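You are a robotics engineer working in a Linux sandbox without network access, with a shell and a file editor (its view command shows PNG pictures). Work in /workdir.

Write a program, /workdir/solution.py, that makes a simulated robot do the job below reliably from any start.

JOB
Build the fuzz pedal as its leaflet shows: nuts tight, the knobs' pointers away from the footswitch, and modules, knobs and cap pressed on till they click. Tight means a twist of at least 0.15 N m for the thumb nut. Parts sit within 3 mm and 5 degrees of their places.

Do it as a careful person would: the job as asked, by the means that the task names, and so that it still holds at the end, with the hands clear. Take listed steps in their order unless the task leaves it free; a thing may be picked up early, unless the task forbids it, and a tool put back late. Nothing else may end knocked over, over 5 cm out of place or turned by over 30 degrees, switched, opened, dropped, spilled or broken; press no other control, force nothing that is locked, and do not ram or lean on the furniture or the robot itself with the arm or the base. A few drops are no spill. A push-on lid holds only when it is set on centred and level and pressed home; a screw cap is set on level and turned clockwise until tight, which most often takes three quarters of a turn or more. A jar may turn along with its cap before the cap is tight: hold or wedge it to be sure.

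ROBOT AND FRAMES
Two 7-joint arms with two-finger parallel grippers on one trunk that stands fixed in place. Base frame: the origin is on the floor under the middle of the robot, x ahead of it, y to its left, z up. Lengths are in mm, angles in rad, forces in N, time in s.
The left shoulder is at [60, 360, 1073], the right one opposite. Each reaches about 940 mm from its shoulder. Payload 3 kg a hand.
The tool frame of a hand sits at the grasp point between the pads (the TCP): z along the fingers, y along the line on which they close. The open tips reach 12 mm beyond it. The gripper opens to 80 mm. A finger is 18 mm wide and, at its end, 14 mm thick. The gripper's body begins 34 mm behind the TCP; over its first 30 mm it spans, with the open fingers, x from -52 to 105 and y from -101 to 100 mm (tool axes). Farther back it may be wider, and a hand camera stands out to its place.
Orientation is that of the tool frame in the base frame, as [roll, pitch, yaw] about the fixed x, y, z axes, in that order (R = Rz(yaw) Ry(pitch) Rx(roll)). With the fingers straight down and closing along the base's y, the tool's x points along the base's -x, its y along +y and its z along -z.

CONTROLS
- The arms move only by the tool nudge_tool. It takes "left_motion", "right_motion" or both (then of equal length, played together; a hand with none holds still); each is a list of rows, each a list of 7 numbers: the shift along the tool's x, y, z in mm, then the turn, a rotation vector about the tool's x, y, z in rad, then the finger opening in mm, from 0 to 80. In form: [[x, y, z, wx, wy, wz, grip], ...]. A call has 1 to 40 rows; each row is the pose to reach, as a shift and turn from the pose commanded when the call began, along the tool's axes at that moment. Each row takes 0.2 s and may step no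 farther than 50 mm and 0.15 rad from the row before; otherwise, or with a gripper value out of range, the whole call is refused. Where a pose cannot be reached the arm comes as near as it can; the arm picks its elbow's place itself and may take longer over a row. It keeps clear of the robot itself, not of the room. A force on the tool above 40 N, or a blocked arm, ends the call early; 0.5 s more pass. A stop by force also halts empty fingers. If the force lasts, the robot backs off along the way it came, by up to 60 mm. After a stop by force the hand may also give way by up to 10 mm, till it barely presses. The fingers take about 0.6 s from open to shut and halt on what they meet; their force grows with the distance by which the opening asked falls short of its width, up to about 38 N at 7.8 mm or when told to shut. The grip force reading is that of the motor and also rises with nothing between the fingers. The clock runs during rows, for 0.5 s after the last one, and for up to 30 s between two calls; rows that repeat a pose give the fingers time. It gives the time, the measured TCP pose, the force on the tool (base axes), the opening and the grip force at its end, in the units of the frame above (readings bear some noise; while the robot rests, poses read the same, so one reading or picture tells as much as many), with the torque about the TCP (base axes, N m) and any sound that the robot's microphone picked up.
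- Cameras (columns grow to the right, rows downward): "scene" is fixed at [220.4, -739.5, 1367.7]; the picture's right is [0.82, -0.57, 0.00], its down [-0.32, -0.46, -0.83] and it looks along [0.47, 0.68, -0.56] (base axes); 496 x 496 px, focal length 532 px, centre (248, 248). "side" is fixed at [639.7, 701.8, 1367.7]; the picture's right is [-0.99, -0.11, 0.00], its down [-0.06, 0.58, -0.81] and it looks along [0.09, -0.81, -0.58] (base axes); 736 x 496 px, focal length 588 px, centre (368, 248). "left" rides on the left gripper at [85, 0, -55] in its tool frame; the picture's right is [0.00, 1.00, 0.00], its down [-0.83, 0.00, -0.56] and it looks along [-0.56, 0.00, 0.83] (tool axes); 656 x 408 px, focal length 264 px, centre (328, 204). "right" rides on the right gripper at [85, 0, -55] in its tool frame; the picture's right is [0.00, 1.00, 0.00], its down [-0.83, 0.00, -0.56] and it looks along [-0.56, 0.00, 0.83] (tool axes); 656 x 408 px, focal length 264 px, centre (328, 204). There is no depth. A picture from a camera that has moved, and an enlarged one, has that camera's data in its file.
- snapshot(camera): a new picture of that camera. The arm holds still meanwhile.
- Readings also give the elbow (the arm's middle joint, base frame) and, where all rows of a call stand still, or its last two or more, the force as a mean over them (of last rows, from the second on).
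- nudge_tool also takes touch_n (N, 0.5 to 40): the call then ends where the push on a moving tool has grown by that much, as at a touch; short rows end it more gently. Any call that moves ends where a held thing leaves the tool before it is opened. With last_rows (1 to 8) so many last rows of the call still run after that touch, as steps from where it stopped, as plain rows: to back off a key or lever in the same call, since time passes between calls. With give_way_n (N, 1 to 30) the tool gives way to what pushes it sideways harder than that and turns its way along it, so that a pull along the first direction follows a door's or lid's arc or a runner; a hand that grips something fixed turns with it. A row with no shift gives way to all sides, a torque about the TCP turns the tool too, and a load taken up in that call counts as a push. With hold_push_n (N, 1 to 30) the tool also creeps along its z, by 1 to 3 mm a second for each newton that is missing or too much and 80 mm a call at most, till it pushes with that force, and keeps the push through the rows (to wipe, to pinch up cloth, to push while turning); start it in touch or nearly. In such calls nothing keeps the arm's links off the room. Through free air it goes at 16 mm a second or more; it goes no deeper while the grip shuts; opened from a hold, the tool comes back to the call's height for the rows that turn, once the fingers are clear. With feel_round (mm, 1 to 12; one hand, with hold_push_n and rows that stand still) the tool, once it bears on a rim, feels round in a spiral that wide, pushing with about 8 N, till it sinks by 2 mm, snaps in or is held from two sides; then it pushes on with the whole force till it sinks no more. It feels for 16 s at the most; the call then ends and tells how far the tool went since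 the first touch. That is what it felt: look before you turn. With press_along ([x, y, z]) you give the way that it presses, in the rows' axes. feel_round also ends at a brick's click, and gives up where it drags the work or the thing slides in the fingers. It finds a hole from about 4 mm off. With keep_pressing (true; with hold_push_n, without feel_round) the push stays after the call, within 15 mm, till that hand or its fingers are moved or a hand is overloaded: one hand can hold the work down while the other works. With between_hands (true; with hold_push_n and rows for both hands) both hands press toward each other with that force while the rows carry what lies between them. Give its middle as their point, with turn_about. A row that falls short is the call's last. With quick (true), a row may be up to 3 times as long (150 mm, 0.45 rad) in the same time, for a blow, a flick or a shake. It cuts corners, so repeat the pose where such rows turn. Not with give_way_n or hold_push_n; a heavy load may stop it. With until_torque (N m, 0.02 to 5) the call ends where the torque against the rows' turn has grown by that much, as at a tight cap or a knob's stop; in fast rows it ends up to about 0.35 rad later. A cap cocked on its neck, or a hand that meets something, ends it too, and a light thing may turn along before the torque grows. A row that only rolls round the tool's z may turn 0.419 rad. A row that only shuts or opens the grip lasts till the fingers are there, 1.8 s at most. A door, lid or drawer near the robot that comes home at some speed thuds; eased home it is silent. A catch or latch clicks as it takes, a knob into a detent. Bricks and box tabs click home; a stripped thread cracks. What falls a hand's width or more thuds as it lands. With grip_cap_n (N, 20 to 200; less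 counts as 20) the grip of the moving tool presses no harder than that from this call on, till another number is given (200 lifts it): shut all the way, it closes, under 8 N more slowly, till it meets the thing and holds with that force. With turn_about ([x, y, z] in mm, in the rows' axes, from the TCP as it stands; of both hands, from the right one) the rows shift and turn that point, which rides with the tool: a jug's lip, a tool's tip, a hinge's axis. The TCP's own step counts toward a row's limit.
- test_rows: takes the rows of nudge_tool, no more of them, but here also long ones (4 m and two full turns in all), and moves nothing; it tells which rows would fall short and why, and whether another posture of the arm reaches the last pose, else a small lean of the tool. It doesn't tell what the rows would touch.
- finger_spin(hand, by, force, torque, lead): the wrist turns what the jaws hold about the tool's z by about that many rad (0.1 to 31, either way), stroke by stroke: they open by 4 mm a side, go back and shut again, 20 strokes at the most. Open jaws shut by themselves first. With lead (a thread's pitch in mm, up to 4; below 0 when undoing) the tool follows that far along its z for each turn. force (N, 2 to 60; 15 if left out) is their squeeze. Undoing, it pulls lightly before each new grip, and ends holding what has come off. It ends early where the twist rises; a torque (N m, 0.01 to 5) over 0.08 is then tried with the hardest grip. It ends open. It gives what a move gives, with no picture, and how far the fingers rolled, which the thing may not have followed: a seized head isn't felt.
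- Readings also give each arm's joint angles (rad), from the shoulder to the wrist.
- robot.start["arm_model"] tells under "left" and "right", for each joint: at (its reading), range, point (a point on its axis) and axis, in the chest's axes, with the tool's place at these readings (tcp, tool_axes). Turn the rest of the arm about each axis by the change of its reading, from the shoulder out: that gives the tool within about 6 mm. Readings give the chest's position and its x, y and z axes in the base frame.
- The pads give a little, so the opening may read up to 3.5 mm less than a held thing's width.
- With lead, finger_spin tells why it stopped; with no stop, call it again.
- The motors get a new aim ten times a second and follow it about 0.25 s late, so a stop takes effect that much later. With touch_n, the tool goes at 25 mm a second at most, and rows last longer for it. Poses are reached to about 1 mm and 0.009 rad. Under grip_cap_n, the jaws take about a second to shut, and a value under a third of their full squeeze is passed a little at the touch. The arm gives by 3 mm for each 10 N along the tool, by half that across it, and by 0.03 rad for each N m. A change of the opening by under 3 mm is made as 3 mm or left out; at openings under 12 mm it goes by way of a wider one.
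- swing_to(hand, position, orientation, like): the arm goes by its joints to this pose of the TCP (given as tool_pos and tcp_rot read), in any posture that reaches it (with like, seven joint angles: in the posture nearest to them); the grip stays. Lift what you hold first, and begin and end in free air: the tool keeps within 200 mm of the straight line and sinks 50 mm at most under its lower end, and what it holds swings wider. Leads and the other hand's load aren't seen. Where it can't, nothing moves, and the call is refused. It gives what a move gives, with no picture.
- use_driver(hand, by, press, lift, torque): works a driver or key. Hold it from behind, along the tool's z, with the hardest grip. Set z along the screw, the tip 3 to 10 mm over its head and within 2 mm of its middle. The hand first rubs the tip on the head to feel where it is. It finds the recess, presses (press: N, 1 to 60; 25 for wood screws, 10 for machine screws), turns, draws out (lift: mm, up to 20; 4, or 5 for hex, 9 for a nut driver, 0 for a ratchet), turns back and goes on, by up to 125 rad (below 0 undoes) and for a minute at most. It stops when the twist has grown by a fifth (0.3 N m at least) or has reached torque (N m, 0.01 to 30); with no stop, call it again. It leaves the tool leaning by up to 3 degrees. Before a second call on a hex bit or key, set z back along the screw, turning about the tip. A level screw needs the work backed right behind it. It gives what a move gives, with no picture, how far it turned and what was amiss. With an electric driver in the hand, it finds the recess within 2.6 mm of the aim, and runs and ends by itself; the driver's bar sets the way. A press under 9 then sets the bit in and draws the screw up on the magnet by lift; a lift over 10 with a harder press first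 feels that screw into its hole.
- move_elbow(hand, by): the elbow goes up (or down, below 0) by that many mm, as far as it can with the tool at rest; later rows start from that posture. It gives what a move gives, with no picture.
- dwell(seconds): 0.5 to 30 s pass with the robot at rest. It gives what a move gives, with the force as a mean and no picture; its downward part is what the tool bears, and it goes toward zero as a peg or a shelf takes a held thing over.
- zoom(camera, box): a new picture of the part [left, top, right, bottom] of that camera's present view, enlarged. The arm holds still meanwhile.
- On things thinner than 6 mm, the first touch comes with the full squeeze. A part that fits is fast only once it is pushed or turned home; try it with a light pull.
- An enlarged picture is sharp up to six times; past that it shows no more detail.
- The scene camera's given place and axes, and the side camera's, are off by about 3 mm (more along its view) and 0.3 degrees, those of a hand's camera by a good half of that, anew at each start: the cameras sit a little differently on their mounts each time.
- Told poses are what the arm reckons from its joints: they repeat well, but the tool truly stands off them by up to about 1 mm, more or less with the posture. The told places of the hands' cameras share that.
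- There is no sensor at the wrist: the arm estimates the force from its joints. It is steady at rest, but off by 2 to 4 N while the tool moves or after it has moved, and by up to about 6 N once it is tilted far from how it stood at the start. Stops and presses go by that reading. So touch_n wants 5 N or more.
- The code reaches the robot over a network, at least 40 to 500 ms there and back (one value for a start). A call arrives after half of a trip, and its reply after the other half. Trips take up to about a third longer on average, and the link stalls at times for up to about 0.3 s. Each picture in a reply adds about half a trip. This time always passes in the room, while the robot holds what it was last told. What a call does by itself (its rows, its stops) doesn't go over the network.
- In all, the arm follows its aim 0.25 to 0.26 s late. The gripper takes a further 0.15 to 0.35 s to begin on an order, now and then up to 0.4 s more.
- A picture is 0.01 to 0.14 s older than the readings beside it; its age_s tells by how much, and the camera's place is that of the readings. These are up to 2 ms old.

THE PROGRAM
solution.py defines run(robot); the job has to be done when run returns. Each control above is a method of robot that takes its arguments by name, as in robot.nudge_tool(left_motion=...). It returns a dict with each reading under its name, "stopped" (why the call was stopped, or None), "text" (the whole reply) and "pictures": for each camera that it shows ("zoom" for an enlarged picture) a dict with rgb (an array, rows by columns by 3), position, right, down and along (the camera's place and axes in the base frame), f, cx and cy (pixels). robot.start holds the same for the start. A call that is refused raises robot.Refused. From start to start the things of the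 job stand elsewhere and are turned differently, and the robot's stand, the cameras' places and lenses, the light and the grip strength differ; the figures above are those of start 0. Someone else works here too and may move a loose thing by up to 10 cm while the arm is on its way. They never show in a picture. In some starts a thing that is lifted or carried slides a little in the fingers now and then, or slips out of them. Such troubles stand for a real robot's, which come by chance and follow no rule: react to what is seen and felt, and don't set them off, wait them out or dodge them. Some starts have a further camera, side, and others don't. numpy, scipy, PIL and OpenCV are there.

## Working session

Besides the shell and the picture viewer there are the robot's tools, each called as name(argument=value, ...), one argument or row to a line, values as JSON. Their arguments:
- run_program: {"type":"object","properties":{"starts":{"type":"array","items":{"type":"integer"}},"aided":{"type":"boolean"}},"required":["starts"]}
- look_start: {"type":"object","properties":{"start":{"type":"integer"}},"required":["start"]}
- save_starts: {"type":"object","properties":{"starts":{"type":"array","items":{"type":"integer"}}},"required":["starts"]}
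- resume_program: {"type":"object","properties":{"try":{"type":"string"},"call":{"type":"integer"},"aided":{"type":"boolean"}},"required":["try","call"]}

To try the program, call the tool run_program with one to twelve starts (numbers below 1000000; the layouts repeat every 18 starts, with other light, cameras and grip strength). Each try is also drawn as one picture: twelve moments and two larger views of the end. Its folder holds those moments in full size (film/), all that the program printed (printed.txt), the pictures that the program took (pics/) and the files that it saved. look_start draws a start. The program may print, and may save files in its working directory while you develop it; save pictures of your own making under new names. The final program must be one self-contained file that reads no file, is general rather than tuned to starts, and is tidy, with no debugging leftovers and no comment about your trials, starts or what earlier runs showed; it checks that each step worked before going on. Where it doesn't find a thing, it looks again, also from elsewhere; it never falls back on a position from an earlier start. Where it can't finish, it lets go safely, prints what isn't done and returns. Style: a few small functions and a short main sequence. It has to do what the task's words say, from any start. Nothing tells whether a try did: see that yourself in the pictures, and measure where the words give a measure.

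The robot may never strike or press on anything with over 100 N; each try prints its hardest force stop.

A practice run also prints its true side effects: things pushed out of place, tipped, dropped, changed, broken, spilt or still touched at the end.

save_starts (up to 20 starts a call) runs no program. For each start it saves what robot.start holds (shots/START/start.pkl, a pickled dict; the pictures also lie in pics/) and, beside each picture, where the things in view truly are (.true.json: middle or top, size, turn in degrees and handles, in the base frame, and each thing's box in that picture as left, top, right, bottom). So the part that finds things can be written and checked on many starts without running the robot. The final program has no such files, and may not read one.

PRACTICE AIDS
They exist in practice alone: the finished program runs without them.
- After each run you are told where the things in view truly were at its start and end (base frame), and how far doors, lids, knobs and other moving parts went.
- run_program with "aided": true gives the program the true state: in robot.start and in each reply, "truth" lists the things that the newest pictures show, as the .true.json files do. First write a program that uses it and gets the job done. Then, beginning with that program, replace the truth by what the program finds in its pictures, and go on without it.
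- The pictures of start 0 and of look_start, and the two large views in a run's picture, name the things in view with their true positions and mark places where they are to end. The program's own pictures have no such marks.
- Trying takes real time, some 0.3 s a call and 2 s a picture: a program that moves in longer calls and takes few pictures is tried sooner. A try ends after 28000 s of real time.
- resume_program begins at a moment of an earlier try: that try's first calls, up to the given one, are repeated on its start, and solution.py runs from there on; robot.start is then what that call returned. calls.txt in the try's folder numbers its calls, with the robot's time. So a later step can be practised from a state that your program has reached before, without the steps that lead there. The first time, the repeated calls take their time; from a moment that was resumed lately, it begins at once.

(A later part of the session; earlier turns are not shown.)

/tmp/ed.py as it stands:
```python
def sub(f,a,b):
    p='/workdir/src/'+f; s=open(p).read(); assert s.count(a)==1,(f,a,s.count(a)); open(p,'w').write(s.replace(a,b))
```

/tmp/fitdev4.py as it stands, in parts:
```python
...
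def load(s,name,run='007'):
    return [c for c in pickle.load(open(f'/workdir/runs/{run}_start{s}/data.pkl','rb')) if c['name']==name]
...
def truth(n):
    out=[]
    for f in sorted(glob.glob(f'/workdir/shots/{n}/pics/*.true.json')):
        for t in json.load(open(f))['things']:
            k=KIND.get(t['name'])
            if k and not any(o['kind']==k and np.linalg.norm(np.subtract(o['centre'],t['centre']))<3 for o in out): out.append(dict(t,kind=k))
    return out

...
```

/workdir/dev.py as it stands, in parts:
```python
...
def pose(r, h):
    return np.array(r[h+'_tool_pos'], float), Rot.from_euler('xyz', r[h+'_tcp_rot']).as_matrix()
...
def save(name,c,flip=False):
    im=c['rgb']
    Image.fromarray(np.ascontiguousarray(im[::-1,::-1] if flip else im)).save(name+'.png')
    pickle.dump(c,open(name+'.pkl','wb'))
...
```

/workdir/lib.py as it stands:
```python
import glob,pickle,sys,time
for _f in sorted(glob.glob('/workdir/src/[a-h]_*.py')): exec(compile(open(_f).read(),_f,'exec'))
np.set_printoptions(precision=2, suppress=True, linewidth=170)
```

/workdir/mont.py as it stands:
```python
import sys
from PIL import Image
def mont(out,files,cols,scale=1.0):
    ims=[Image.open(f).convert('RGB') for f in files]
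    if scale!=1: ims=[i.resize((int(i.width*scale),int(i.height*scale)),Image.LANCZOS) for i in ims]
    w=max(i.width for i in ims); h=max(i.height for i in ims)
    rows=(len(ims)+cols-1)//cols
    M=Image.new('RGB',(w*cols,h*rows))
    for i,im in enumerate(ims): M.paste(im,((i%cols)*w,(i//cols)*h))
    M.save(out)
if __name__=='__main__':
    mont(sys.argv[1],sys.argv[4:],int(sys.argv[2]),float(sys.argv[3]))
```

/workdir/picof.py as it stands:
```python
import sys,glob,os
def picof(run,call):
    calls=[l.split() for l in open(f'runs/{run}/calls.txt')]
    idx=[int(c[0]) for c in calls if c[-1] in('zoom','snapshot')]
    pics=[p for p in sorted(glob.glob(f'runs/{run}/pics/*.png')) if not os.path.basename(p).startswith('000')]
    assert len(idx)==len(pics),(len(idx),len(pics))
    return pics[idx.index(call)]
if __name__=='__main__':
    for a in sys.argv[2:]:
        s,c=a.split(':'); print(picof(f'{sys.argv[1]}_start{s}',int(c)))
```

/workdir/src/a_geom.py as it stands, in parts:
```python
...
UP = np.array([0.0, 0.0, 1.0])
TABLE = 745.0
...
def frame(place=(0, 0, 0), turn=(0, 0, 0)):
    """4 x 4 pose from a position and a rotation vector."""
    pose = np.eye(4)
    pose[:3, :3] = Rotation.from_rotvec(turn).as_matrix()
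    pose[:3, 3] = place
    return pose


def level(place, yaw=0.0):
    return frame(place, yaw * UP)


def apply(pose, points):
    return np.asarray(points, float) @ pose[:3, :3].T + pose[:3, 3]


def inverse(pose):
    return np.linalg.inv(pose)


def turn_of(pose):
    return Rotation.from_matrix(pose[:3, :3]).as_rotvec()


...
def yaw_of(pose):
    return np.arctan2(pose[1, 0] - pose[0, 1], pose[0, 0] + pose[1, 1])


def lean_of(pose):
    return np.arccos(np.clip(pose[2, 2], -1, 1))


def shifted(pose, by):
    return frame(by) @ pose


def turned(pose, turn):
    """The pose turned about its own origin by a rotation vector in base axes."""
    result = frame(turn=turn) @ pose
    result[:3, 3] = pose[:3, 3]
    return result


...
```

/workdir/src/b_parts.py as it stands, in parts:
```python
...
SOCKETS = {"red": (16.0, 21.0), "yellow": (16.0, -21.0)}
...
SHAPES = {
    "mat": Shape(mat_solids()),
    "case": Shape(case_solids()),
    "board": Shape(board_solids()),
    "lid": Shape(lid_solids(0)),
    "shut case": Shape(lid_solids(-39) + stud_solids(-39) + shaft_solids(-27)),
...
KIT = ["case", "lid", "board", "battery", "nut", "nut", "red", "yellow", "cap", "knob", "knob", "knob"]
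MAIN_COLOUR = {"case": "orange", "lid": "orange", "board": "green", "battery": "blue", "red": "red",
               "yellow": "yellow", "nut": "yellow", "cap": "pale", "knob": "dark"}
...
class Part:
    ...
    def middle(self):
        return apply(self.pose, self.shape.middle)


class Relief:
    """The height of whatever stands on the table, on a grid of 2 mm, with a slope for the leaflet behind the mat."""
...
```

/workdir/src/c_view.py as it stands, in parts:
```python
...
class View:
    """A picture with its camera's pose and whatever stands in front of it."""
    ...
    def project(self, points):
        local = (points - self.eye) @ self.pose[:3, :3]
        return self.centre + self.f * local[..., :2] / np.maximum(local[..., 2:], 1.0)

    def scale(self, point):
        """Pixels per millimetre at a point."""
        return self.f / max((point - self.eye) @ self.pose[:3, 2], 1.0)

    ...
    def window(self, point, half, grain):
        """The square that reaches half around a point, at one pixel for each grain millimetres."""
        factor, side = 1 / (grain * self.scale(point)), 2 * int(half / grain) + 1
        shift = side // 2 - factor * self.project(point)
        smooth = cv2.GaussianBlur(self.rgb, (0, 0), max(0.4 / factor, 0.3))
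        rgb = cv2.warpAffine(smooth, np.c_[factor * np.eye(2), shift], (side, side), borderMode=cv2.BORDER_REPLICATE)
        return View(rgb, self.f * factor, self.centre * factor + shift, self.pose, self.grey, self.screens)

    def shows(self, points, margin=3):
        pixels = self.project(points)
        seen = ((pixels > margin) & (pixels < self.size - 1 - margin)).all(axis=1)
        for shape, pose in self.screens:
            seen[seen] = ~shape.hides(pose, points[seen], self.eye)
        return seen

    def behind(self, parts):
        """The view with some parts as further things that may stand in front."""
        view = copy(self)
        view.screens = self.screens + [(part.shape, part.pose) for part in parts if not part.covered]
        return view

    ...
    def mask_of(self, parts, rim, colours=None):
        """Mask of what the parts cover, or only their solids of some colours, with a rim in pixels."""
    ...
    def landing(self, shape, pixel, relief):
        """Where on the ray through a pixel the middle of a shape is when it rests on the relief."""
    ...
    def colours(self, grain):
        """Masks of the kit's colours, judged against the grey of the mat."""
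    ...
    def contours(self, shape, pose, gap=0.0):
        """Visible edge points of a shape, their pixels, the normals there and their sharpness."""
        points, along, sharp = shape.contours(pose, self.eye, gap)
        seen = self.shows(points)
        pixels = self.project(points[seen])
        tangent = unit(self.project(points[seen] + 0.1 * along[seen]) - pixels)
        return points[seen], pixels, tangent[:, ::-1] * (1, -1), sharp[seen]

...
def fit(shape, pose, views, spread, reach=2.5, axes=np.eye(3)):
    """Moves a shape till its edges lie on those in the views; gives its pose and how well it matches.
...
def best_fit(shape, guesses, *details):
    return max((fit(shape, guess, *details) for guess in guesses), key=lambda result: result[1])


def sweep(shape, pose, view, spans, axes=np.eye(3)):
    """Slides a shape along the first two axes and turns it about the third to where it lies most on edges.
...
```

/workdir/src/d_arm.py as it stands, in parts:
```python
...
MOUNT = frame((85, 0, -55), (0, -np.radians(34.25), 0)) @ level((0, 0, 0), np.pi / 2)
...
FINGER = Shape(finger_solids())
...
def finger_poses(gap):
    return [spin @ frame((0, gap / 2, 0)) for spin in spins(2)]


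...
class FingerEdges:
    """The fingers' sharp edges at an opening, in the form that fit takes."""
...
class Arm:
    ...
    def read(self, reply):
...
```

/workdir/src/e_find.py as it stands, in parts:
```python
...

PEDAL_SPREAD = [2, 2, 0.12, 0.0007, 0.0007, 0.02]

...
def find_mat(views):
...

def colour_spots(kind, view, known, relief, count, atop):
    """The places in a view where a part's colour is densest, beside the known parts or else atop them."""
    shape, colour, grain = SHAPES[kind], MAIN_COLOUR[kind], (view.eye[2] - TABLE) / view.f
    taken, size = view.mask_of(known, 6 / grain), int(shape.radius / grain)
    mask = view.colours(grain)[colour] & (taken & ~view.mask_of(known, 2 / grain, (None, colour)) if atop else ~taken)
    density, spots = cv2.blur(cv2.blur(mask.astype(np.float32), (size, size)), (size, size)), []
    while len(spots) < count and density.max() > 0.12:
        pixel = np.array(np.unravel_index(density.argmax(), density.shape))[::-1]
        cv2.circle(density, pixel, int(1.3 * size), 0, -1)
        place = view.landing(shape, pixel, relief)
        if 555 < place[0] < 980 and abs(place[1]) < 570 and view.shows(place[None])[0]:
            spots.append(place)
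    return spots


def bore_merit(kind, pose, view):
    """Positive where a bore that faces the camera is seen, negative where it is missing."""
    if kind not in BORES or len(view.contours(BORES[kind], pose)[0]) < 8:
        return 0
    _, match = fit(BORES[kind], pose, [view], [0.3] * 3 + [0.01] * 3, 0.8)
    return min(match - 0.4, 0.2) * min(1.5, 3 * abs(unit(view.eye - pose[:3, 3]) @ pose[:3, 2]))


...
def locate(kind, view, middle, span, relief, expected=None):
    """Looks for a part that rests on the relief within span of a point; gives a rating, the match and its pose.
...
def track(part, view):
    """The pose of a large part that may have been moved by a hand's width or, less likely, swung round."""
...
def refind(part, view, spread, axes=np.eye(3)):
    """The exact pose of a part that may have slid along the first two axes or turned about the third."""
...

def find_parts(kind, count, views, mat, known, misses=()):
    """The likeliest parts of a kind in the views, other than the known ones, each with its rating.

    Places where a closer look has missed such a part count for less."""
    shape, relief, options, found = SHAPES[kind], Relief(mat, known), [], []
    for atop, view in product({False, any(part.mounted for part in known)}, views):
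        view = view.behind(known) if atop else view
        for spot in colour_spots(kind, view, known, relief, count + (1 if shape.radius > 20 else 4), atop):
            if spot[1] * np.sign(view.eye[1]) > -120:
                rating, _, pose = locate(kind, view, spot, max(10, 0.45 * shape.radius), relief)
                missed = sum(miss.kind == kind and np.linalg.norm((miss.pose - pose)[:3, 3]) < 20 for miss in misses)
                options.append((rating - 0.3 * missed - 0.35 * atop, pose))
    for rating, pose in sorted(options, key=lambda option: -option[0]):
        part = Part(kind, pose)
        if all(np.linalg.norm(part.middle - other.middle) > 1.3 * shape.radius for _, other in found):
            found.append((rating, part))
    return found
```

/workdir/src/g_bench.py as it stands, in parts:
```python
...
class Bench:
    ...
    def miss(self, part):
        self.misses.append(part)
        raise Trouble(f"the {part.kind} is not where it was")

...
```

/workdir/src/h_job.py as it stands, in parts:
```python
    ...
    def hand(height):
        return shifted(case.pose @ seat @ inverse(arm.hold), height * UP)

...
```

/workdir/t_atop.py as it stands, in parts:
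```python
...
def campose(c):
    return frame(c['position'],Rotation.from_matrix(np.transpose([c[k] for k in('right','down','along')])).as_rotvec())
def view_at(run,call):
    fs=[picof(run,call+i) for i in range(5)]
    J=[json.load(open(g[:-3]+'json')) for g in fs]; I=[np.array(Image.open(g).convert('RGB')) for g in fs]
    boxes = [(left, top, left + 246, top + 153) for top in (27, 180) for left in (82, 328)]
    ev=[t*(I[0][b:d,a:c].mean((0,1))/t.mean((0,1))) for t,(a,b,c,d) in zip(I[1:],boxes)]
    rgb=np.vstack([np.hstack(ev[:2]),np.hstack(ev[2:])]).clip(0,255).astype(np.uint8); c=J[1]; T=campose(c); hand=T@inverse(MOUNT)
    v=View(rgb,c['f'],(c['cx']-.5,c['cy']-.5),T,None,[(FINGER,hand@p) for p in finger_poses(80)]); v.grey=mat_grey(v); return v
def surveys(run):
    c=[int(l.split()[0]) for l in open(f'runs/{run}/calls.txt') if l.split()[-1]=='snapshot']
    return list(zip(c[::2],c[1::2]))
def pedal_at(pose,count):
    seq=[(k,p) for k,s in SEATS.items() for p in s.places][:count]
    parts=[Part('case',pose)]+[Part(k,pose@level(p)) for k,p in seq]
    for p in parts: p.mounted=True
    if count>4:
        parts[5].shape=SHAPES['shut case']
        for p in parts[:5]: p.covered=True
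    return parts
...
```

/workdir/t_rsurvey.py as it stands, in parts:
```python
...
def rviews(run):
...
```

View /workdir/runs/070_start98/film.png

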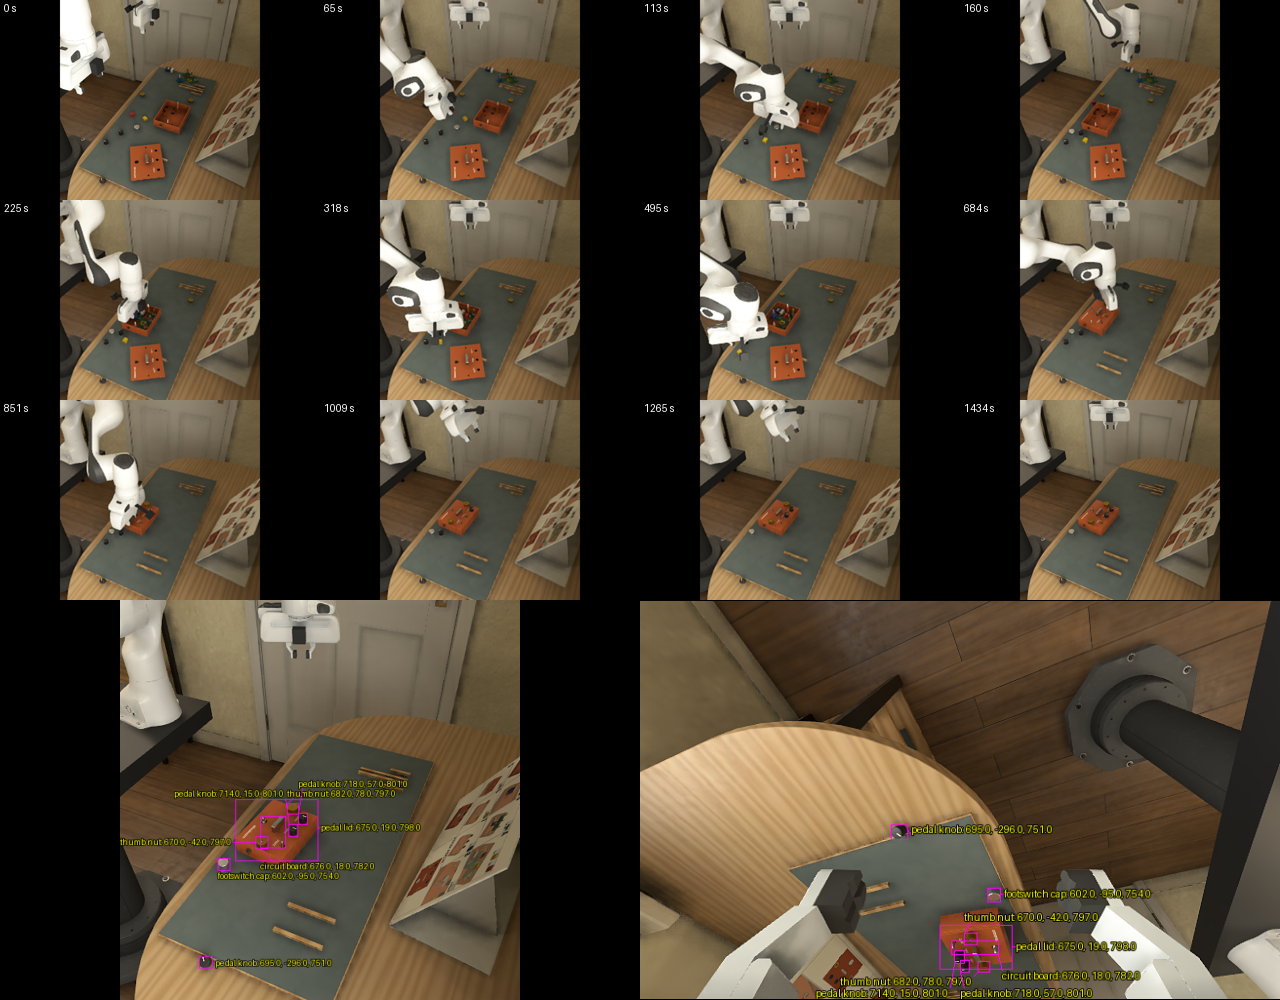

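```bash
cd /workdir && cat > t_b1.py <<'EOF'
exec(open('t_atop.py').read().split("if __name__")[0])
run='070_start98'; ims=[]
for c0,c1 in surveys(run)[:4:1]:
    views=[view_at(run,c) for c in (c0,c1)]
    if c0<10: mat=find_mat(views); print(mat.pose[:3,3]); known=[]
    else: known=pedal_at(level((675.5,19,747.7),np.radians(-5.6)),9 if c0>500 else 8)
    v=min(views,key=lambda v:v.eye[1]); rel=Relief(mat,known)
    print(c0,[s.round() for s in colour_spots('knob',v,known,rel,7,False)])
    w=v.window(np.array([695,-296,751.]),60,0.35)
    m=v.colours((v.eye[2]-TABLE)/v.f)['dark']; u,r=v.project(np.array([695,-296,751.])).astype(int); h=int(60*v.scale(np.array([695,-296,751.])))
    ims.append(np.vstack([w.rgb,cv2.resize(np.dstack([m[r-h:r+h,u-h:u+h]]*3).astype(np.uint8)*255,w.rgb.shape[:2])]))
    r,m,p=locate('knob',v,np.array([695,-296,751.]),10,rel); print(' direct',round(r,2),round(m,2),apply(p,SHAPES['knob'].middle).round(),np.degrees(lean_of(p)).round())
    if c0>10: print([(round(r,2),p.middle.round()) for r,p in find_parts('knob',1,views,mat,known)[:5]])
Image.fromarray(np.hstack(ims)).save('v/a.jpg',quality=92)
EOF
python t_b1.py
```

```text
[753.23  84.89 747.68]
4 [array([645., -89., 756.]), array([ 604., -142.,  756.]), array([ 616., -152.,  756.]), array([739.,  51., 756.]), array([634., -76., 756.]), array([797., -76., 756.]), array([740.,  66., 756.])]
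 direct 1.8 0.98 [ 697. -296.  748.] 27.0
485 [array([595.,  29., 756.]), array([594.,  14., 756.]), array([645., -87., 756.]), array([597.,  44., 756.]), array([593.,  -1., 756.]), array([600.,  59., 756.]), array([593., -17., 756.])]
 direct 1.63 0.62 [ 698. -299.  748.] 0.0
[(np.float64(1.79), array([643., -85., 756.])), (np.float64(0.91), array([599.,  -2., 757.])), (np.float64(0.89), array([603.,  40., 757.])), (np.float64(0.86), array([599.,  17., 757.])), (np.float64(0.86), array([596., -23., 762.]))]
541 [array([596.,  37., 756.]), array([595.,  22., 756.]), array([594.,   7., 756.]), array([593.,  -8., 756.]), array([600.,  52., 756.]), array([593., -24., 756.]), array([ 914., -274.,  756.])]
 direct 1.65 0.63 [ 697. -298.  748.] 0.0
[(np.float64(0.93), array([599.,  -2., 758.])), (np.float64(0.92), array([596., -20., 757.])), (np.float64(0.92), array([603.,  53., 757.])), (np.float64(0.85), array([601.,  19., 757.])), (np.float64(0.73), array([604., -44., 803.]))]
561 [array([595.,  29., 756.]), array([595.,  14., 756.]), array([594.,  -1., 756.]), array([598.,  44., 756.]), array([593., -17., 756.]), array([601.,  60., 756.]), array([603.,  75., 756.])]
 direct 1.65 0.64 [ 697. -298.  748.] 0.0
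[(np.float64(1.11), array([592., -87., 756.])), (np.float64(0.97), array([597., -28., 766.])), (np.float64(0.9), array([600.,   2., 757.])), (np.float64(0.87), array([600.,  23., 757.])), (np.float64(0.83), array([604.,  49., 757.]))]
```

View /workdir/v/a.jpg

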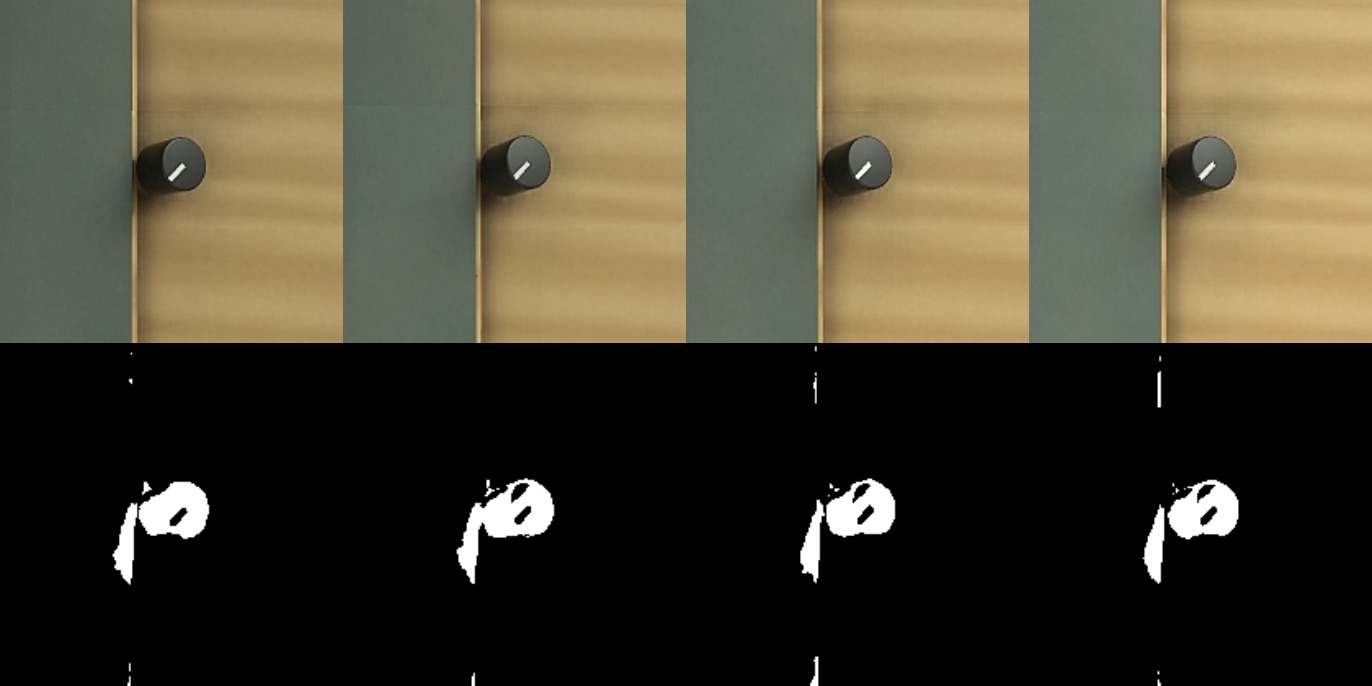

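```bash
cd /workdir && cat t_rsurvey.py | head -50; ls runs | sed 's/_start.*//' | sort | uniq -c | tail -22 | tr '\n' ' '; df -h /workdir | tail -1
```

```text
exec(open('/workdir/fitdev.py').read()); exec(open('/workdir/src/d_arm.py').read()); exec(open('/workdir/src/e_find.py').read())
import time,os
def rviews(run):
    fs=sorted(glob.glob(f'/workdir/runs/{run}/pics/*.json')); fs=[f for f in fs if 'true' not in f and not os.path.basename(f).startswith('000')]; out=[]
    for i,f in enumerate(fs):
        if f.endswith(('left.json','right.json')) and len(out)<2:
            J=[json.load(open(g)) for g in fs[i:i+5]]; I=[np.array(Image.open(g[:-4]+'png').convert('RGB')) for g in fs[i:i+5]]
            boxes = [(left, top, left + 246, top + 153) for top in (27, 180) for left in (82, 328)]
            ev=[t*(I[0][b:d,a:c].mean((0,1))/t.mean((0,1))) for t,(a,b,c,d) in zip(I[1:],boxes)]
            rgb=np.vstack([np.hstack(ev[:2]),np.hstack(ev[2:])]).clip(0,255).astype(np.uint8); c=J[1]; c=c.get('camera_data',c); T=campose(c); hand=T@inverse(MOUNT)
            v=View(rgb,c['f'],(c['cx']-.5,c['cy']-.5),T,None,[(FINGER,hand@p) for p in finger_poses(80)]); v.grey=mat_grey(v); out.append(v)
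    return out
if __name__=='__main__':
  for run in sys.argv[1:]:
    n=int(run.split('start')[1])%18; t0=time.time(); views=rviews(run); T=truth(n)
    mat=find_mat(views); known=[]; line=f'{run} L{n}'
    for kind in dict.fromkeys(KIT):
        k=KIT.count(kind); got=find_parts(kind,k,views,mat,known); line+=' '+kind[:3]
        for r,p in got[:k]:
            known.append(p); mid=p.middle; ts=[t for t in T if t['kind']==kind]
            if kind in('knob','cap','nut'): line+=f' {r:.2f}'
            if not ts: continue
            t=min(ts,key=lambda t:np.linalg.norm(mid-t['centre'])); e=np.linalg.norm((mid-t['centre'])[:2]); dy=(np.degrees(yaw_of(p.pose))-t['yaw']-90+180)%360-180
            ln=np.degrees(lean_of(p.pose))
            if e>9 or abs(ln-t['tilt'])>15 or (kind in('case','lid','board','battery') and abs(dy)>10 and t['tilt']<45): line+=f" BAD(e{e:.0f} dy{dy:.0f} lean{ln:.0f}/{t['tilt']})"
        if len(got)<k: line+=' MISSING'
        line+=f' [{got[k][0]:.2f} {np.degrees(lean_of(got[k][1].pose)):.0f}]' if len(got)>k and kind in('knob','cap','nut') else ''
    print(line.replace('cas lid boa bat ','').replace('red yel ',''),f'{time.time()-t0:.0f}s',flush=True)
      1 049      12 050       1 051       1 052       1 053       1 054       1 055       1 056       1 057       1 058       6 059       2 060      12 061      12 062       1 063       2 064       1 065       1 066       1 067       8 068      12 069      12 070 /dev/vda        252G   11G   71G  14% /
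```

```bash
cd /workdir && python - <<'EOF'
exec(open('/tmp/ed.py').read())
s=open('src/e_find.py').read()
a=s.index('def colour_spots'); b=s.index('def bore_merit')
s=s[:a]+'''def colour_spots(kind, view, known, relief, atop):
    """The spots of a part's colour in a view, the most striking first, beside the known parts or else atop them."""
    shape, colour, grain = SHAPES[kind], MAIN_COLOUR[kind], (view.eye[2] - TABLE) / view.f
    taken, size = view.mask_of(known, 6 / grain), int(shape.radius / grain)
    mask = view.colours(grain)[colour] & (taken & ~view.mask_of(known, 2 / grain, (None, colour)) if atop else ~taken)
    density = cv2.blur(cv2.blur(mask.astype(np.float32), (size, size)), (size, size))
    merit = (density - SURROUND * cv2.blur(density, (4 * size, 4 * size))) * (density > 0.12)
    while merit.max() > 0:
        pixel = np.array(np.unravel_index(merit.argmax(), merit.shape))[::-1]
        cv2.circle(merit, pixel, int(1.3 * size), 0, -1)
        place = view.landing(shape, pixel, relief)
        if 555 < place[0] < 980 and -120 < place[1] * np.sign(view.eye[1]) < 570 and view.shows(place[None])[0]:
            yield place


'''+s[b:]
a=s.index('def find_parts')
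s=s[:a]+'''def sightings(kind, view, known, relief, atop):
    """The part of a kind that would best explain each spot of its colour, with a rating."""
    view = view.behind(known) if atop else view
    for spot in colour_spots(kind, view, known, relief, atop):
        rating, _, pose = locate(kind, view, spot, max(10, 0.45 * SHAPES[kind].radius), relief)
        yield rating - 0.35 * atop, Part(kind, pose)


def distinct(options):
    """The rated parts, the best first, without those that overlap a better one."""
    kept = []
    for rating, part in sorted(options, key=lambda option: -option[0]):
        if all(np.linalg.norm(part.middle - other.middle) > 1.3 * part.shape.radius for _, other in kept):
            kept.append((rating, part))
    return kept


def find_parts(kind, count, views, mat, known, misses=()):
    """The likeliest parts of a kind other than the known ones, each with its rating.

    The search goes on while too few are convincing. Places where a closer look has missed one count for less."""
    relief, options, layers = Relief(mat, known), [], {False, any(part.mounted for part in known)}
    searches = [sightings(kind, view, known, relief, atop) for atop, view in product(layers, views)]
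    for batch in (count + (1 if SHAPES[kind].radius > 20 else 4), 6, 12):
        for rating, part in (sighting for search in searches for sighting in islice(search, batch)):
            missed = sum(miss.kind == kind and np.linalg.norm(miss.middle - part.middle) < 20 for miss in misses)
            options.append((rating - 0.3 * missed, part))
        if sum(rating > 1.3 for rating, _ in distinct(options)) >= count:
            break
    return distinct(options)
'''
s=s.replace('PEDAL_SPREAD = [','SURROUND = 0.9\nPEDAL_SPREAD = [',1)
open('src/e_find.py','w').write(s)
EOF
cat > t_b2.py <<'EOF'
exec(open('t_rsurvey.py').read().split("if __name__")[0])
import pickle
for run in sys.argv[1:]:
    n=int(run.split('start')[1])%18; views=rviews(run); T=truth(n); mat=find_mat(views); known=[]; line=f'{run} L{n}'; t0=time.time()
    for kind in dict.fromkeys(KIT):
        k=KIT.count(kind); ts=[t for t in T if t['kind']==kind]
        if SHAPES[kind].radius<20:
            line+=' | '+kind[:3]; keep=SURROUND
            for SURROUND in (0,keep):
                sp=[list(islice(colour_spots(kind,v,known,Relief(mat,known),False),30)) for v in views]
                line+=' '+','.join(str(min([i for s in sp for i,p in enumerate(s) if np.linalg.norm((p-t['centre'])[:2])<11],default='X')) for t in ts)
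        got=find_parts(kind,k,views,mat,known)
        for r,p in got[:k]:
            known.append(p); mid=p.middle
            if r<1.45: line+=f' {kind[:3]}={r:.2f}'
            if not ts: continue
            t=min(ts,key=lambda t:np.linalg.norm(mid-t['centre'])); e=np.linalg.norm((mid-t['centre'])[:2]); dy=(np.degrees(yaw_of(p.pose))-t['yaw']-90+180)%360-180
            ln=np.degrees(lean_of(p.pose))
            if e>9 or kind not in SOCKETS and abs(ln-t['tilt'])>15 or (kind in('case','lid','board','battery') and abs(dy)>10 and t['tilt']<45): line+=f" BAD({kind} e{e:.0f} dy{dy:.0f} lean{ln:.0f}/{t['tilt']})"
        if len(got)<k: line+=' MISSING'
    print(line,f'{time.time()-t0:.0f}s',flush=True)
EOF
export OMP_NUM_THREADS=1; (timeout 570 python t_b2.py $(ls runs | grep -E '^(070|064)') > o1.txt 2>&1 & timeout 570 python t_b2.py $(ls runs | grep -E '^(061|062)') > o2.txt 2>&1; wait); cut -c1-200 o1.txt o2.txt
```

```text
064_start7001 L17 | nut 0,0 0,0 | red 0 0 | yel 0 0 | cap 0 0 | kno 2,1,3 4,0,2 kno=1.38 21s
064_start8002 L10 | nut 1,0 0,0 | red 0 0 | yel 0 0 | cap 0 0 | kno 0,0,2 0,2,6 22s
070_start100 L10 | nut 1,0 0,0 | red 0 0 | yel 0 0 | cap 0 0 | kno 0,0,1 0,1,2 21s
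070_start101 L11 | nut 0,1 0,1 | red 0 0 | yel 0 0 | cap 0 0 | kno 0,0,1 1,2,2 21s
070_start102 L12 | nut 0,1 0,0 | red 0 0 | yel 0 0 | cap 0 0 | kno 2,0,1 4,1,3 20s
070_start103 L13 | nut 1,0 2,0 | red 0 0 | yel 0 0 | cap 0 0 | kno 0,0,1 1,6,3 kno=1.42 21s
070_start104 L14 | nut 0,0 0,1 | red 0 0 | yel 0 0 | cap 0 0 | kno 0,1,0 0,0,1 kno=1.39 20s
070_start105 L15 | nut 0,1 0,0 | red 0 0 | yel 0 0 | cap 0 0 | kno 2,0,1 1,2,0 kno=1.26 37s
070_start106 L16 | nut 2,1 2,1 | red 0 0 | yel 0 0 | cap 0 0 | kno 0,2,1 6,3,2 20s
070_start107 L17 | nut 0,1 0,1 | red 0 0 | yel 0 0 | cap 0 0 | kno 1,2,0 3,0,1 19s
070_start96 L6 | nut 0,0 0,0 | red 0 0 | yel 0 0 | cap 0 0 | kno 1,0,0 5,1,2 21s
070_start97 L7 | nut 0,2 1,1 | red 0 0 | yel 0 0 | cap 0 0 | kno 0,1,1 2,0,1 22s
070_start98 L8 | nut 0,1 0,1 | red 0 0 | yel 0 0 | cap 0 0 | kno 1,0,4 3,0,2 BAD(knob e5 dy2 lean0/28) 23s
070_start99 L9 | nut 1,0 1,0 | red 0 0 | yel 0 0 | cap 0 0 | kno 1,3,5 3,7,1 kno=1.40 27s
061_start78 L6 | nut 0,0 0,0 | red 0 0 | yel 0 0 | cap 0 0 | kno 1,0,0 4,3,1 20s
061_start79 L7 | nut 0,1 1,1 | red 0 0 | yel 0 0 | cap 0 0 | kno 1,0,0 1,0,4 21s
061_start80 L8 | nut 0,1 0,1 | red 0 0 | yel 0 0 | cap 0 0 | kno 1,0,4 3,1,0 20s
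061_start81 L9 | nut 0,1 0,1 | red 0 0 | yel 0 0 | cap 0 0 | kno 1,0,3 2,3,0 22s
061_start82 L10 | nut 0,0 0,0 | red 0 0 | yel 0 0 | cap 0 0 | kno 2,0,1 3,1,2 21s
061_start83 L11 | nut 0,1 0,1 | red 0 0 | yel 0 0 | cap 0 0 | kno 1,0,5 3,5,8 18s
061_start84 L12 | nut 0,1 0,1 | red 0 0 | yel 0 0 | cap 0 0 | kno 1,0,4 2,1,8 24s
061_start85 L13 | nut 1,0 2,0 | red 0 0 | yel 0 0 | cap 0 0 | kno 0,2,0 2,3,0 21s
061_start86 L14 | nut 0,0 1,0 | red 0 0 | yel 0 0 | cap 0 0 | kno 0,1,0 0,0,1 kno=1.44 20s
061_start87 L15 | nut 0,1 0,1 | red 0 0 | yel 0 0 | cap 0 0 | kno 1,0,0 0,1,3 21s
061_start88 L16 | nut 2,1 2,1 | red 0 0 | yel 0 0 | cap 0 0 | kno 0,2,1 1,6,5 20s
061_start89 L17 | nut 0,0 0,1 | red 0 0 | yel 0 0 | cap 0 0 | kno 3,1,0 5,6,9 19s
062_start1302 L6 | nut 0,0 0,0 | red 0 0 | yel 0 0 | cap 0 0 | kno 0,0,1 3,1,2 23s
062_start2411 L17 | nut 0,1 0,1 | red 0 0 | yel 0 0 | cap 0 0 | kno 0,2,1 6,0,28 21s
062_start3520 L10 | nut 1,0 2,0 | red 0 0 | yel 0 0 | cap 0 0 | kno 0,0,1 0,2,1 23s
062_start4629 L3 | nut 1,0 1,0 | red 0 0 | yel 0 0 | cap 0 0 | kno 2,1,0 0,2,3 kno=1.41 19s
062_start5738 L14 | nut 0,0 0,0 | red 0 0 | yel 0 0 | cap 0 0 | kno 1,0,0 0,0,1 20s
062_start6847 L7 | nut 0,0 0,0 | red 0 0 | yel 0 0 | cap 0 0 | kno 1,0,0 0,0,5 21s
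062_start90 L0 | nut 0,1 0,1 | red 0 0 | yel 0 0 | cap 0 0 | kno 2,4,5 4,6,11 24s
062_start91 L1 | nut 0,1 0,1 | red 0 0 | yel 0 0 | cap 0 0 | kno 1,2,0 6,3,1 21s
062_start92 L2 | nut 1,0 1,0 | red 0 0 | yel 0 0 | cap 0 0 | kno 0,2,0 3,5,3 20s
062_start93 L3 | nut 1,0 1,0 | red 0 0 | yel 0 0 | cap 0 0 | kno 2,0,1 4,2,1 19s
062_start94 L4 | nut 1,0 1,0 | red 0 0 | yel 0 0 | cap 0 0 | kno 2,1,3 3,2,5 19s
062_start95 L5 | nut 0,0 0,0 | red 0 0 | yel 0 0 | cap 0 0 | kno 2,0,1 2,3,0 21s
```

```bash
cd /workdir && python - <<'EOF'
exec(open('/tmp/ed.py').read())
sub('e_find.py','SURROUND = 0.9\n','')
sub('e_find.py','''    merit = (density - SURROUND * cv2.blur(density, (4 * size, 4 * size))) * (density > 0.12)
    while merit.max() > 0:
        pixel = np.array(np.unravel_index(merit.argmax(), merit.shape))[::-1]
        cv2.circle(merit, pixel''','''    while density.max() > 0.12:
        pixel = np.array(np.unravel_index(density.argmax(), density.shape))[::-1]
        cv2.circle(density, pixel''')
sub('e_find.py','the most striking first','the densest first')
sub('e_find.py','rating > 1.3 for','rating > 1.45 for')
sub('e_find.py','else 4), 6, 12)','else 4), 8, 16)')
EOF
sed -i "s/colour_spots('knob',v,known,rel,7,False)/islice(colour_spots('knob',v,known,rel,False),2)/" t_b1.py; time python t_b1.py; grep -n "zoom" runs/070_start99/calls.txt | tail -32 | tr '\n' ';'
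```

```text
[753.23  84.89 747.68]
4 [array([645., -89., 756.]), array([ 604., -142.,  756.])]
 direct 1.8 0.98 [ 697. -296.  748.] 27.0
485 [array([595.,  29., 756.]), array([594.,  14., 756.])]
 direct 1.63 0.62 [ 698. -299.  748.] 0.0
[(np.float64(1.79), array([643., -85., 756.])), (np.float64(0.91), array([599.,  -2., 757.])), (np.float64(0.89), array([603.,  40., 757.])), (np.float64(0.86), array([599.,  17., 757.])), (np.float64(0.86), array([596., -23., 762.]))]
541 [array([596.,  37., 756.]), array([595.,  22., 756.])]
 direct 1.65 0.63 [ 697. -298.  748.] 0.0
[(np.float64(1.78), array([ 697., -297.,  747.])), (np.float64(1.14), array([592., -86., 756.])), (np.float64(0.98), array([608., -82., 756.])), (np.float64(0.98), array([ 860., -123.,  756.])), (np.float64(0.93), array([599.,  -2., 758.]))]
561 [array([595.,  29., 756.]), array([595.,  14., 756.])]
 direct 1.65 0.64 [ 697. -298.  748.] 0.0
[(np.float64(1.83), array([ 697., -297.,  749.])), (np.float64(1.11), array([592., -87., 756.])), (np.float64(1.03), array([864., 306., 761.])), (np.float64(1.0), array([ 859., -121.,  756.])), (np.float64(0.97), array([597., -28., 766.]))]
435:435 844.3 s zoom;438:438 848.3 s zoom;442:442 853.8 s zoom;445:445 859.0 s zoom;446:446 859.2 s zoom;449:449 862.5 s zoom;450:450 862.7 s zoom;458:458 885.6 s zoom;459:459 886.1 s zoom;461:461 890.0 s zoom;464:464 894.1 s zoom;476:476 915.6 s zoom;479:479 919.6 s zoom;483:483 924.3 s zoom;486:486 929.2 s zoom;487:487 929.4 s zoom;490:490 932.7 s zoom;491:491 932.9 s zoom;500:500 961.2 s zoom;501:501 961.9 s zoom;505:505 971.7 s zoom;508:508 975.8 s zoom;521:521 1004.0 s zoom;524:524 1008.0 s zoom;528:528 1012.6 s zoom;531:531 1016.5 s zoom;532:532 1016.6 s zoom;535:535 1019.9 s zoom;536:536 1020.1 s zoom;546:546 1047.4 s zoom;549:549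 1051.2 s zoom;556:556 1067.7 s zoom;
real	1m21.851s
user	1m21.549s
sys	0m0.596s
```

```bash
cd /workdir && sed -n '486,560p' runs/070_start99/calls.txt | tr '\n' ';' | cut -c1-2200; python mont.py v/a.jpg 3 0.8 $(python picof.py 070 99:459 99:490 99:491 99:500 99:501 99:556)
```

```text
486 929.2 s zoom;487 929.4 s zoom;488 931.1 s nudge_tool;489 932.6 s nudge_tool;490 932.7 s zoom;491 932.9 s zoom;492 935.2 s nudge_tool;493 938.6 s nudge_tool;494 946.8 s nudge_tool;495 950.6 s nudge_tool;496 955.4 s nudge_tool;497 957.6 s nudge_tool;498 959.9 s nudge_tool;499 961.1 s nudge_tool;500 961.2 s zoom;501 961.9 s zoom;502 963.8 s nudge_tool;503 966.8 s nudge_tool;504 971.6 s nudge_tool;505 971.7 s zoom;506 973.6 s nudge_tool;507 975.6 s nudge_tool;508 975.8 s zoom;509 977.3 s nudge_tool;510 979.3 s nudge_tool;511 980.4 s nudge_tool;512 982.2 s nudge_tool;513 986.9 s nudge_tool;514 990.9 s nudge_tool;515 992.1 s nudge_tool;516 993.8 s nudge_tool;517 995.7 s nudge_tool;518 997.0 s nudge_tool;519 998.8 s nudge_tool;520 1003.9 s nudge_tool;521 1004.0 s zoom;522 1005.8 s nudge_tool;523 1007.9 s nudge_tool;524 1008.0 s zoom;525 1009.6 s nudge_tool;526 1011.4 s nudge_tool;527 1012.5 s nudge_tool;528 1012.6 s zoom;529 1014.7 s nudge_tool;530 1016.3 s nudge_tool;531 1016.5 s zoom;532 1016.6 s zoom;533 1018.3 s nudge_tool;534 1019.7 s nudge_tool;535 1019.9 s zoom;536 1020.1 s zoom;537 1022.3 s nudge_tool;538 1027.4 s nudge_tool;539 1031.2 s nudge_tool;540 1035.5 s nudge_tool;541 1037.0 s nudge_tool;542 1039.3 s nudge_tool;543 1040.8 s nudge_tool;544 1044.0 s nudge_tool;545 1047.3 s nudge_tool;546 1047.4 s zoom;547 1049.0 s nudge_tool;548 1051.1 s nudge_tool;549 1051.2 s zoom;550 1053.2 s nudge_tool;551 1055.2 s nudge_tool;552 1056.9 s nudge_tool;553 1063.2 s nudge_tool;554 1065.1 s nudge_tool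;555 1067.5 s nudge_tool;556 1067.7 s zoom;557 1069.3 s nudge_tool;558 1070.8 s nudge_tool;559 1074.0 s nudge_tool;
```

View /workdir/v/a.jpg

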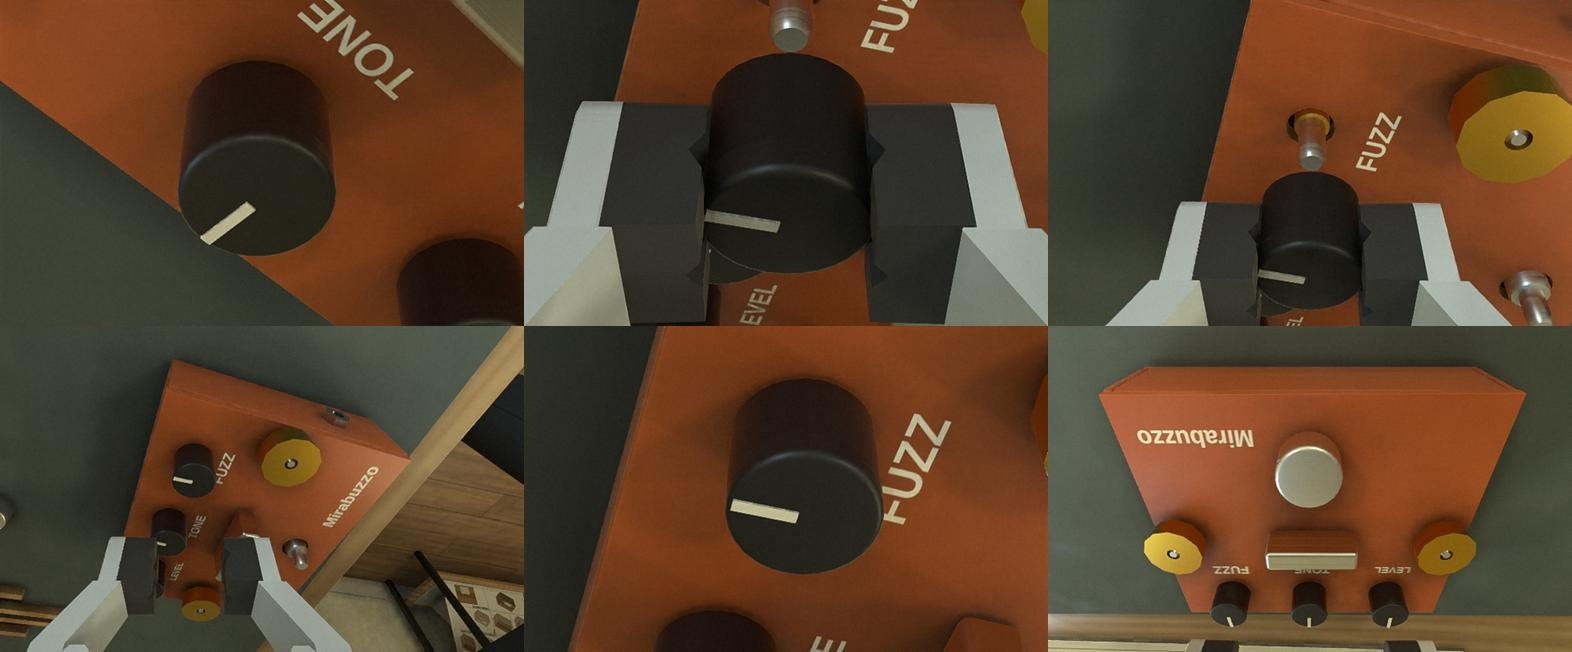

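```bash
cd /workdir && cat > t_b3.py <<'EOF'
exec(open('t_atop.py').read().split("if __name__")[0])
def one(run,call):
    f=picof(run,call); c=json.load(open(f[:-3]+'json'))
    return View(np.array(Image.open(f).convert('RGB')),c['f'],(c['cx']-.5,c['cy']-.5),campose(c),np.full(3,60.))
run='070_start99'
def pedal(v,guess):
    lid=Part('lid',guess); lid.shape=SHAPES['shut case']
    lid.pose=track(lid,v); lid.pose=refind(lid,v,PEDAL_SPREAD); return lid.pose
v=one(run,500); P=pedal(v,level((690,0,786.7))); print(P[:3,3],np.degrees(yaw_of(P)))
v=one(run,501)
for y in (-42,0,42):
  k=Part('knob',P@level((40,y,5)))
  if v.shows(k.middle[None],50)[0]:
    for d in (-0.1,-0.05,0,0.05,0.1):
        s,m=fit(k.shape,turned(k.pose,d*UP),[v],[2,2,2,.03,.03,.08],1.5); print(y,d,round(m,2),np.degrees(yaw_of(s@inverse(k.pose))).round(1),np.degrees(turn_of(s@inverse(k.pose))).round(1),(s-k.pose)[:3,3].round(1))
v=one(run,556); P=pedal(v,level((808,-64,786.7))); print(P[:3,3],np.degrees(yaw_of(P)))
for y in (-42,0,42):
    k=Part('knob',P@level((40,y,5)))
    s,m=fit(k.shape,k.pose,[v],[2,2,2,.03,.03,.08],1.5); print(y,round(m,2),np.degrees(yaw_of(s@inverse(k.pose))).round(1),(s-k.pose)[:3,3].round(1))
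EOF
python t_b3.py
```

```text
Traceback (most recent call last):
  File "/workdir/t_b3.py", line 9, in <module>
    v=one(run,500); P=pedal(v,level((690,0,786.7))); print(P[:3,3],np.degrees(yaw_of(P)))
                      ~~~~~^^^^^^^^^^^^^^^^^^^^^^^^
  File "/workdir/t_b3.py", line 8, in pedal
    lid.pose=track(lid,v); lid.pose=refind(lid,v,PEDAL_SPREAD); return lid.pose
                                    ~~~~~~^^^^^^^^^^^^^^^^^^^^
  File "/workdir/src/e_find.py", line 104, in refind
    required(match > 0.4, f"the {part.kind} is not seen where it should be")
    ~~~~~~~~^^^^^^^^^^^^^^^^^^^^^^^^^^^^^^^^^^^^^^^^^^^^^^^^^^^^^^^^^^^^^^^^
  File "/workdir/src/a_geom.py", line 27, in required
    raise Trouble(lack)
Trouble: the lid is not seen where it should be
```

```bash
cd /workdir && python - <<'EOF'
s=open('t_b3.py').read()
s=s.replace("lid.pose=track(lid,v); lid.pose=refind(lid,v,PEDAL_SPREAD); return lid.pose","p,m=max((fit(lid.shape,sweep(lid.shape,shifted(turned(guess,a*UP),(dx,dy,0)),v,[16,4]),[v],[4,4,3,.003,.003,.02]) for dx in(0,-15) for dy in(-20,0,20) for a in (-.1,.1)),key=lambda r:r[1]); print('m',m); return p")
open('t_b3.py','w').write(s)
EOF
python t_b3.py
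```

```text
m 0.4043292073711818
[686.49 -15.92 786.42] -3.189612199577085
-42 -0.1 0.51 5.2 [-3.2 -1.1  5.2] [-1.   0.3 -2.7]
-42 -0.05 0.64 8.3 [-3.2  0.1  8.3] [-1.  -0.5 -2.1]
-42 0 0.65 9.2 [-2.6 -0.1  9.2] [-1.  -0.4 -2. ]
-42 0.05 0.72 9.7 [-2.3  0.   9.7] [-1.  -1.1 -1.2]
-42 0.1 0.79 11.3 [-1.5  0.2 11.3] [-1.  -1.4 -0.8]
m 0.3538868276430768
[807.97 -63.5  786.07] 0.04790826035842904
-42 0.89 3.2 [ 2.3 -1.5 -2.2]
0 0.93 0.0 [ 2.5 -0.9 -2.2]
42 0.93 0.9 [ 2.7 -0.1 -2.1]
```

```bash
cd /workdir && head -14 runs/070_start99/calls.txt | tr '\n' ';'; cat > t_b3.py <<'EOF'
exec(open('t_atop.py').read().split("if __name__")[0])
def one(run,call,mount=MOUNT,gap=None):
    f=picof(run,call); c=json.load(open(f[:-3]+'json')); hand=campose(c)@inverse(MOUNT)
    return View(np.array(Image.open(f).convert('RGB')),c['f'],(c['cx']-.5,c['cy']-.5),hand@mount,np.full(3,60.),[(FINGER,hand@p) for p in finger_poses(gap)] if gap else [])
def calib(run,call):
    v=one(run,call); hand=v.pose@inverse(MOUNT)
    seen,m=best_fit(FingerEdges(80),[hand@frame(o) for o in product((0,-2,2,-4,4),repeat=3)],[v],[2]*3+[.001]*3,2.5)
    return inverse(seen)@v.pose,v.eye[1]
if __name__=='__main__':
  run='070_start99'; M=[calib(run,c-1) for c in surveys(run)[0]]; print([(m[:3,3].round(1),y) for m,y in M])
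  for mount,_ in M:
    v=one(run,500,mount,22); S=SHAPES['shut case']
    P,m=max((fit(S,sweep(S,level((690+dx,dy,786.7),a),v,[16,4]),[v],[4,4,3,.003,.003,.02]) for dx in(0,-15) for dy in(-30,-10,10) for a in (-.15,0,.15)),key=lambda r:r[1])
    print('pedal',round(m,2),P[:3,3],np.degrees(yaw_of(P)))
    w=one(run,501,mount,22); k=Part('knob',P@level((40,-42,5)))
    for d in (-0.05,0,0.05,0.1):
        s,m=fit(k.shape,turned(k.pose,d*UP),[w],[2,2,2,.03,.03,.08],1.5); print(d,round(m,2),np.degrees(turn_of(s@inverse(k.pose))).round(1),(s-k.pose)[:3,3].round(1))
  def ov(view,shape,pose):
    im=view.rgb.copy()
    for p in view.contours(shape,pose,4/view.scale(apply(pose,shape.middle)))[1]: cv2.circle(im,tuple(int(round(x)) for x in p),1,(0,255,255),-1)
    return im
  Image.fromarray(np.hstack([ov(v,S,P),ov(w,k.shape,k.pose)])).save('v/a.jpg',quality=92)
EOF
python t_b3.py
```

```text
1 4.6 s nudge_tool;2 7.2 s nudge_tool;3 7.4 s zoom;4 8.1 s snapshot;5 8.3 s zoom;6 8.6 s zoom;7 8.8 s zoom;8 9.0 s zoom;9 13.8 s nudge_tool;10 16.4 s nudge_tool;11 16.6 s zoom;12 17.3 s snapshot;13 17.5 s zoom;14 17.7 s zoom;[(array([ 85. ,   1.5, -56. ]), np.float64(240.7)), (array([ 84.1,  -0.3, -55.6]), np.float64(-240.1))]
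pedal 0.47 [685.03 -16.47 787.49] -3.5827995025344004
-0.05 0.92 [0.  0.4 1.8] [-0.9 -1.1 -0.3]
0 0.8 [-0.5  0.3 10.4] [-0.9 -1.1 -0.4]
0.05 0.8 [-0.5  0.4 12.7] [-0.9 -1.1 -0.4]
0.1 0.8 [-0.2  0.4 13.6] [-0.9 -1.1 -0.3]
pedal 0.48 [686.72 -15.18 786.98] -3.354011098620958
-0.05 0.92 [0.  0.3 1.7] [-1.  -1.1 -0.3]
0 0.78 [-1.4  0.2  9.6] [-1.  -1.  -0.6]
0.05 0.79 [-0.6  0.3 12.5] [-1.  -1.1 -0.4]
0.1 0.81 [-0.4  0.3 13.4] [-1.  -1.1 -0.4]
```

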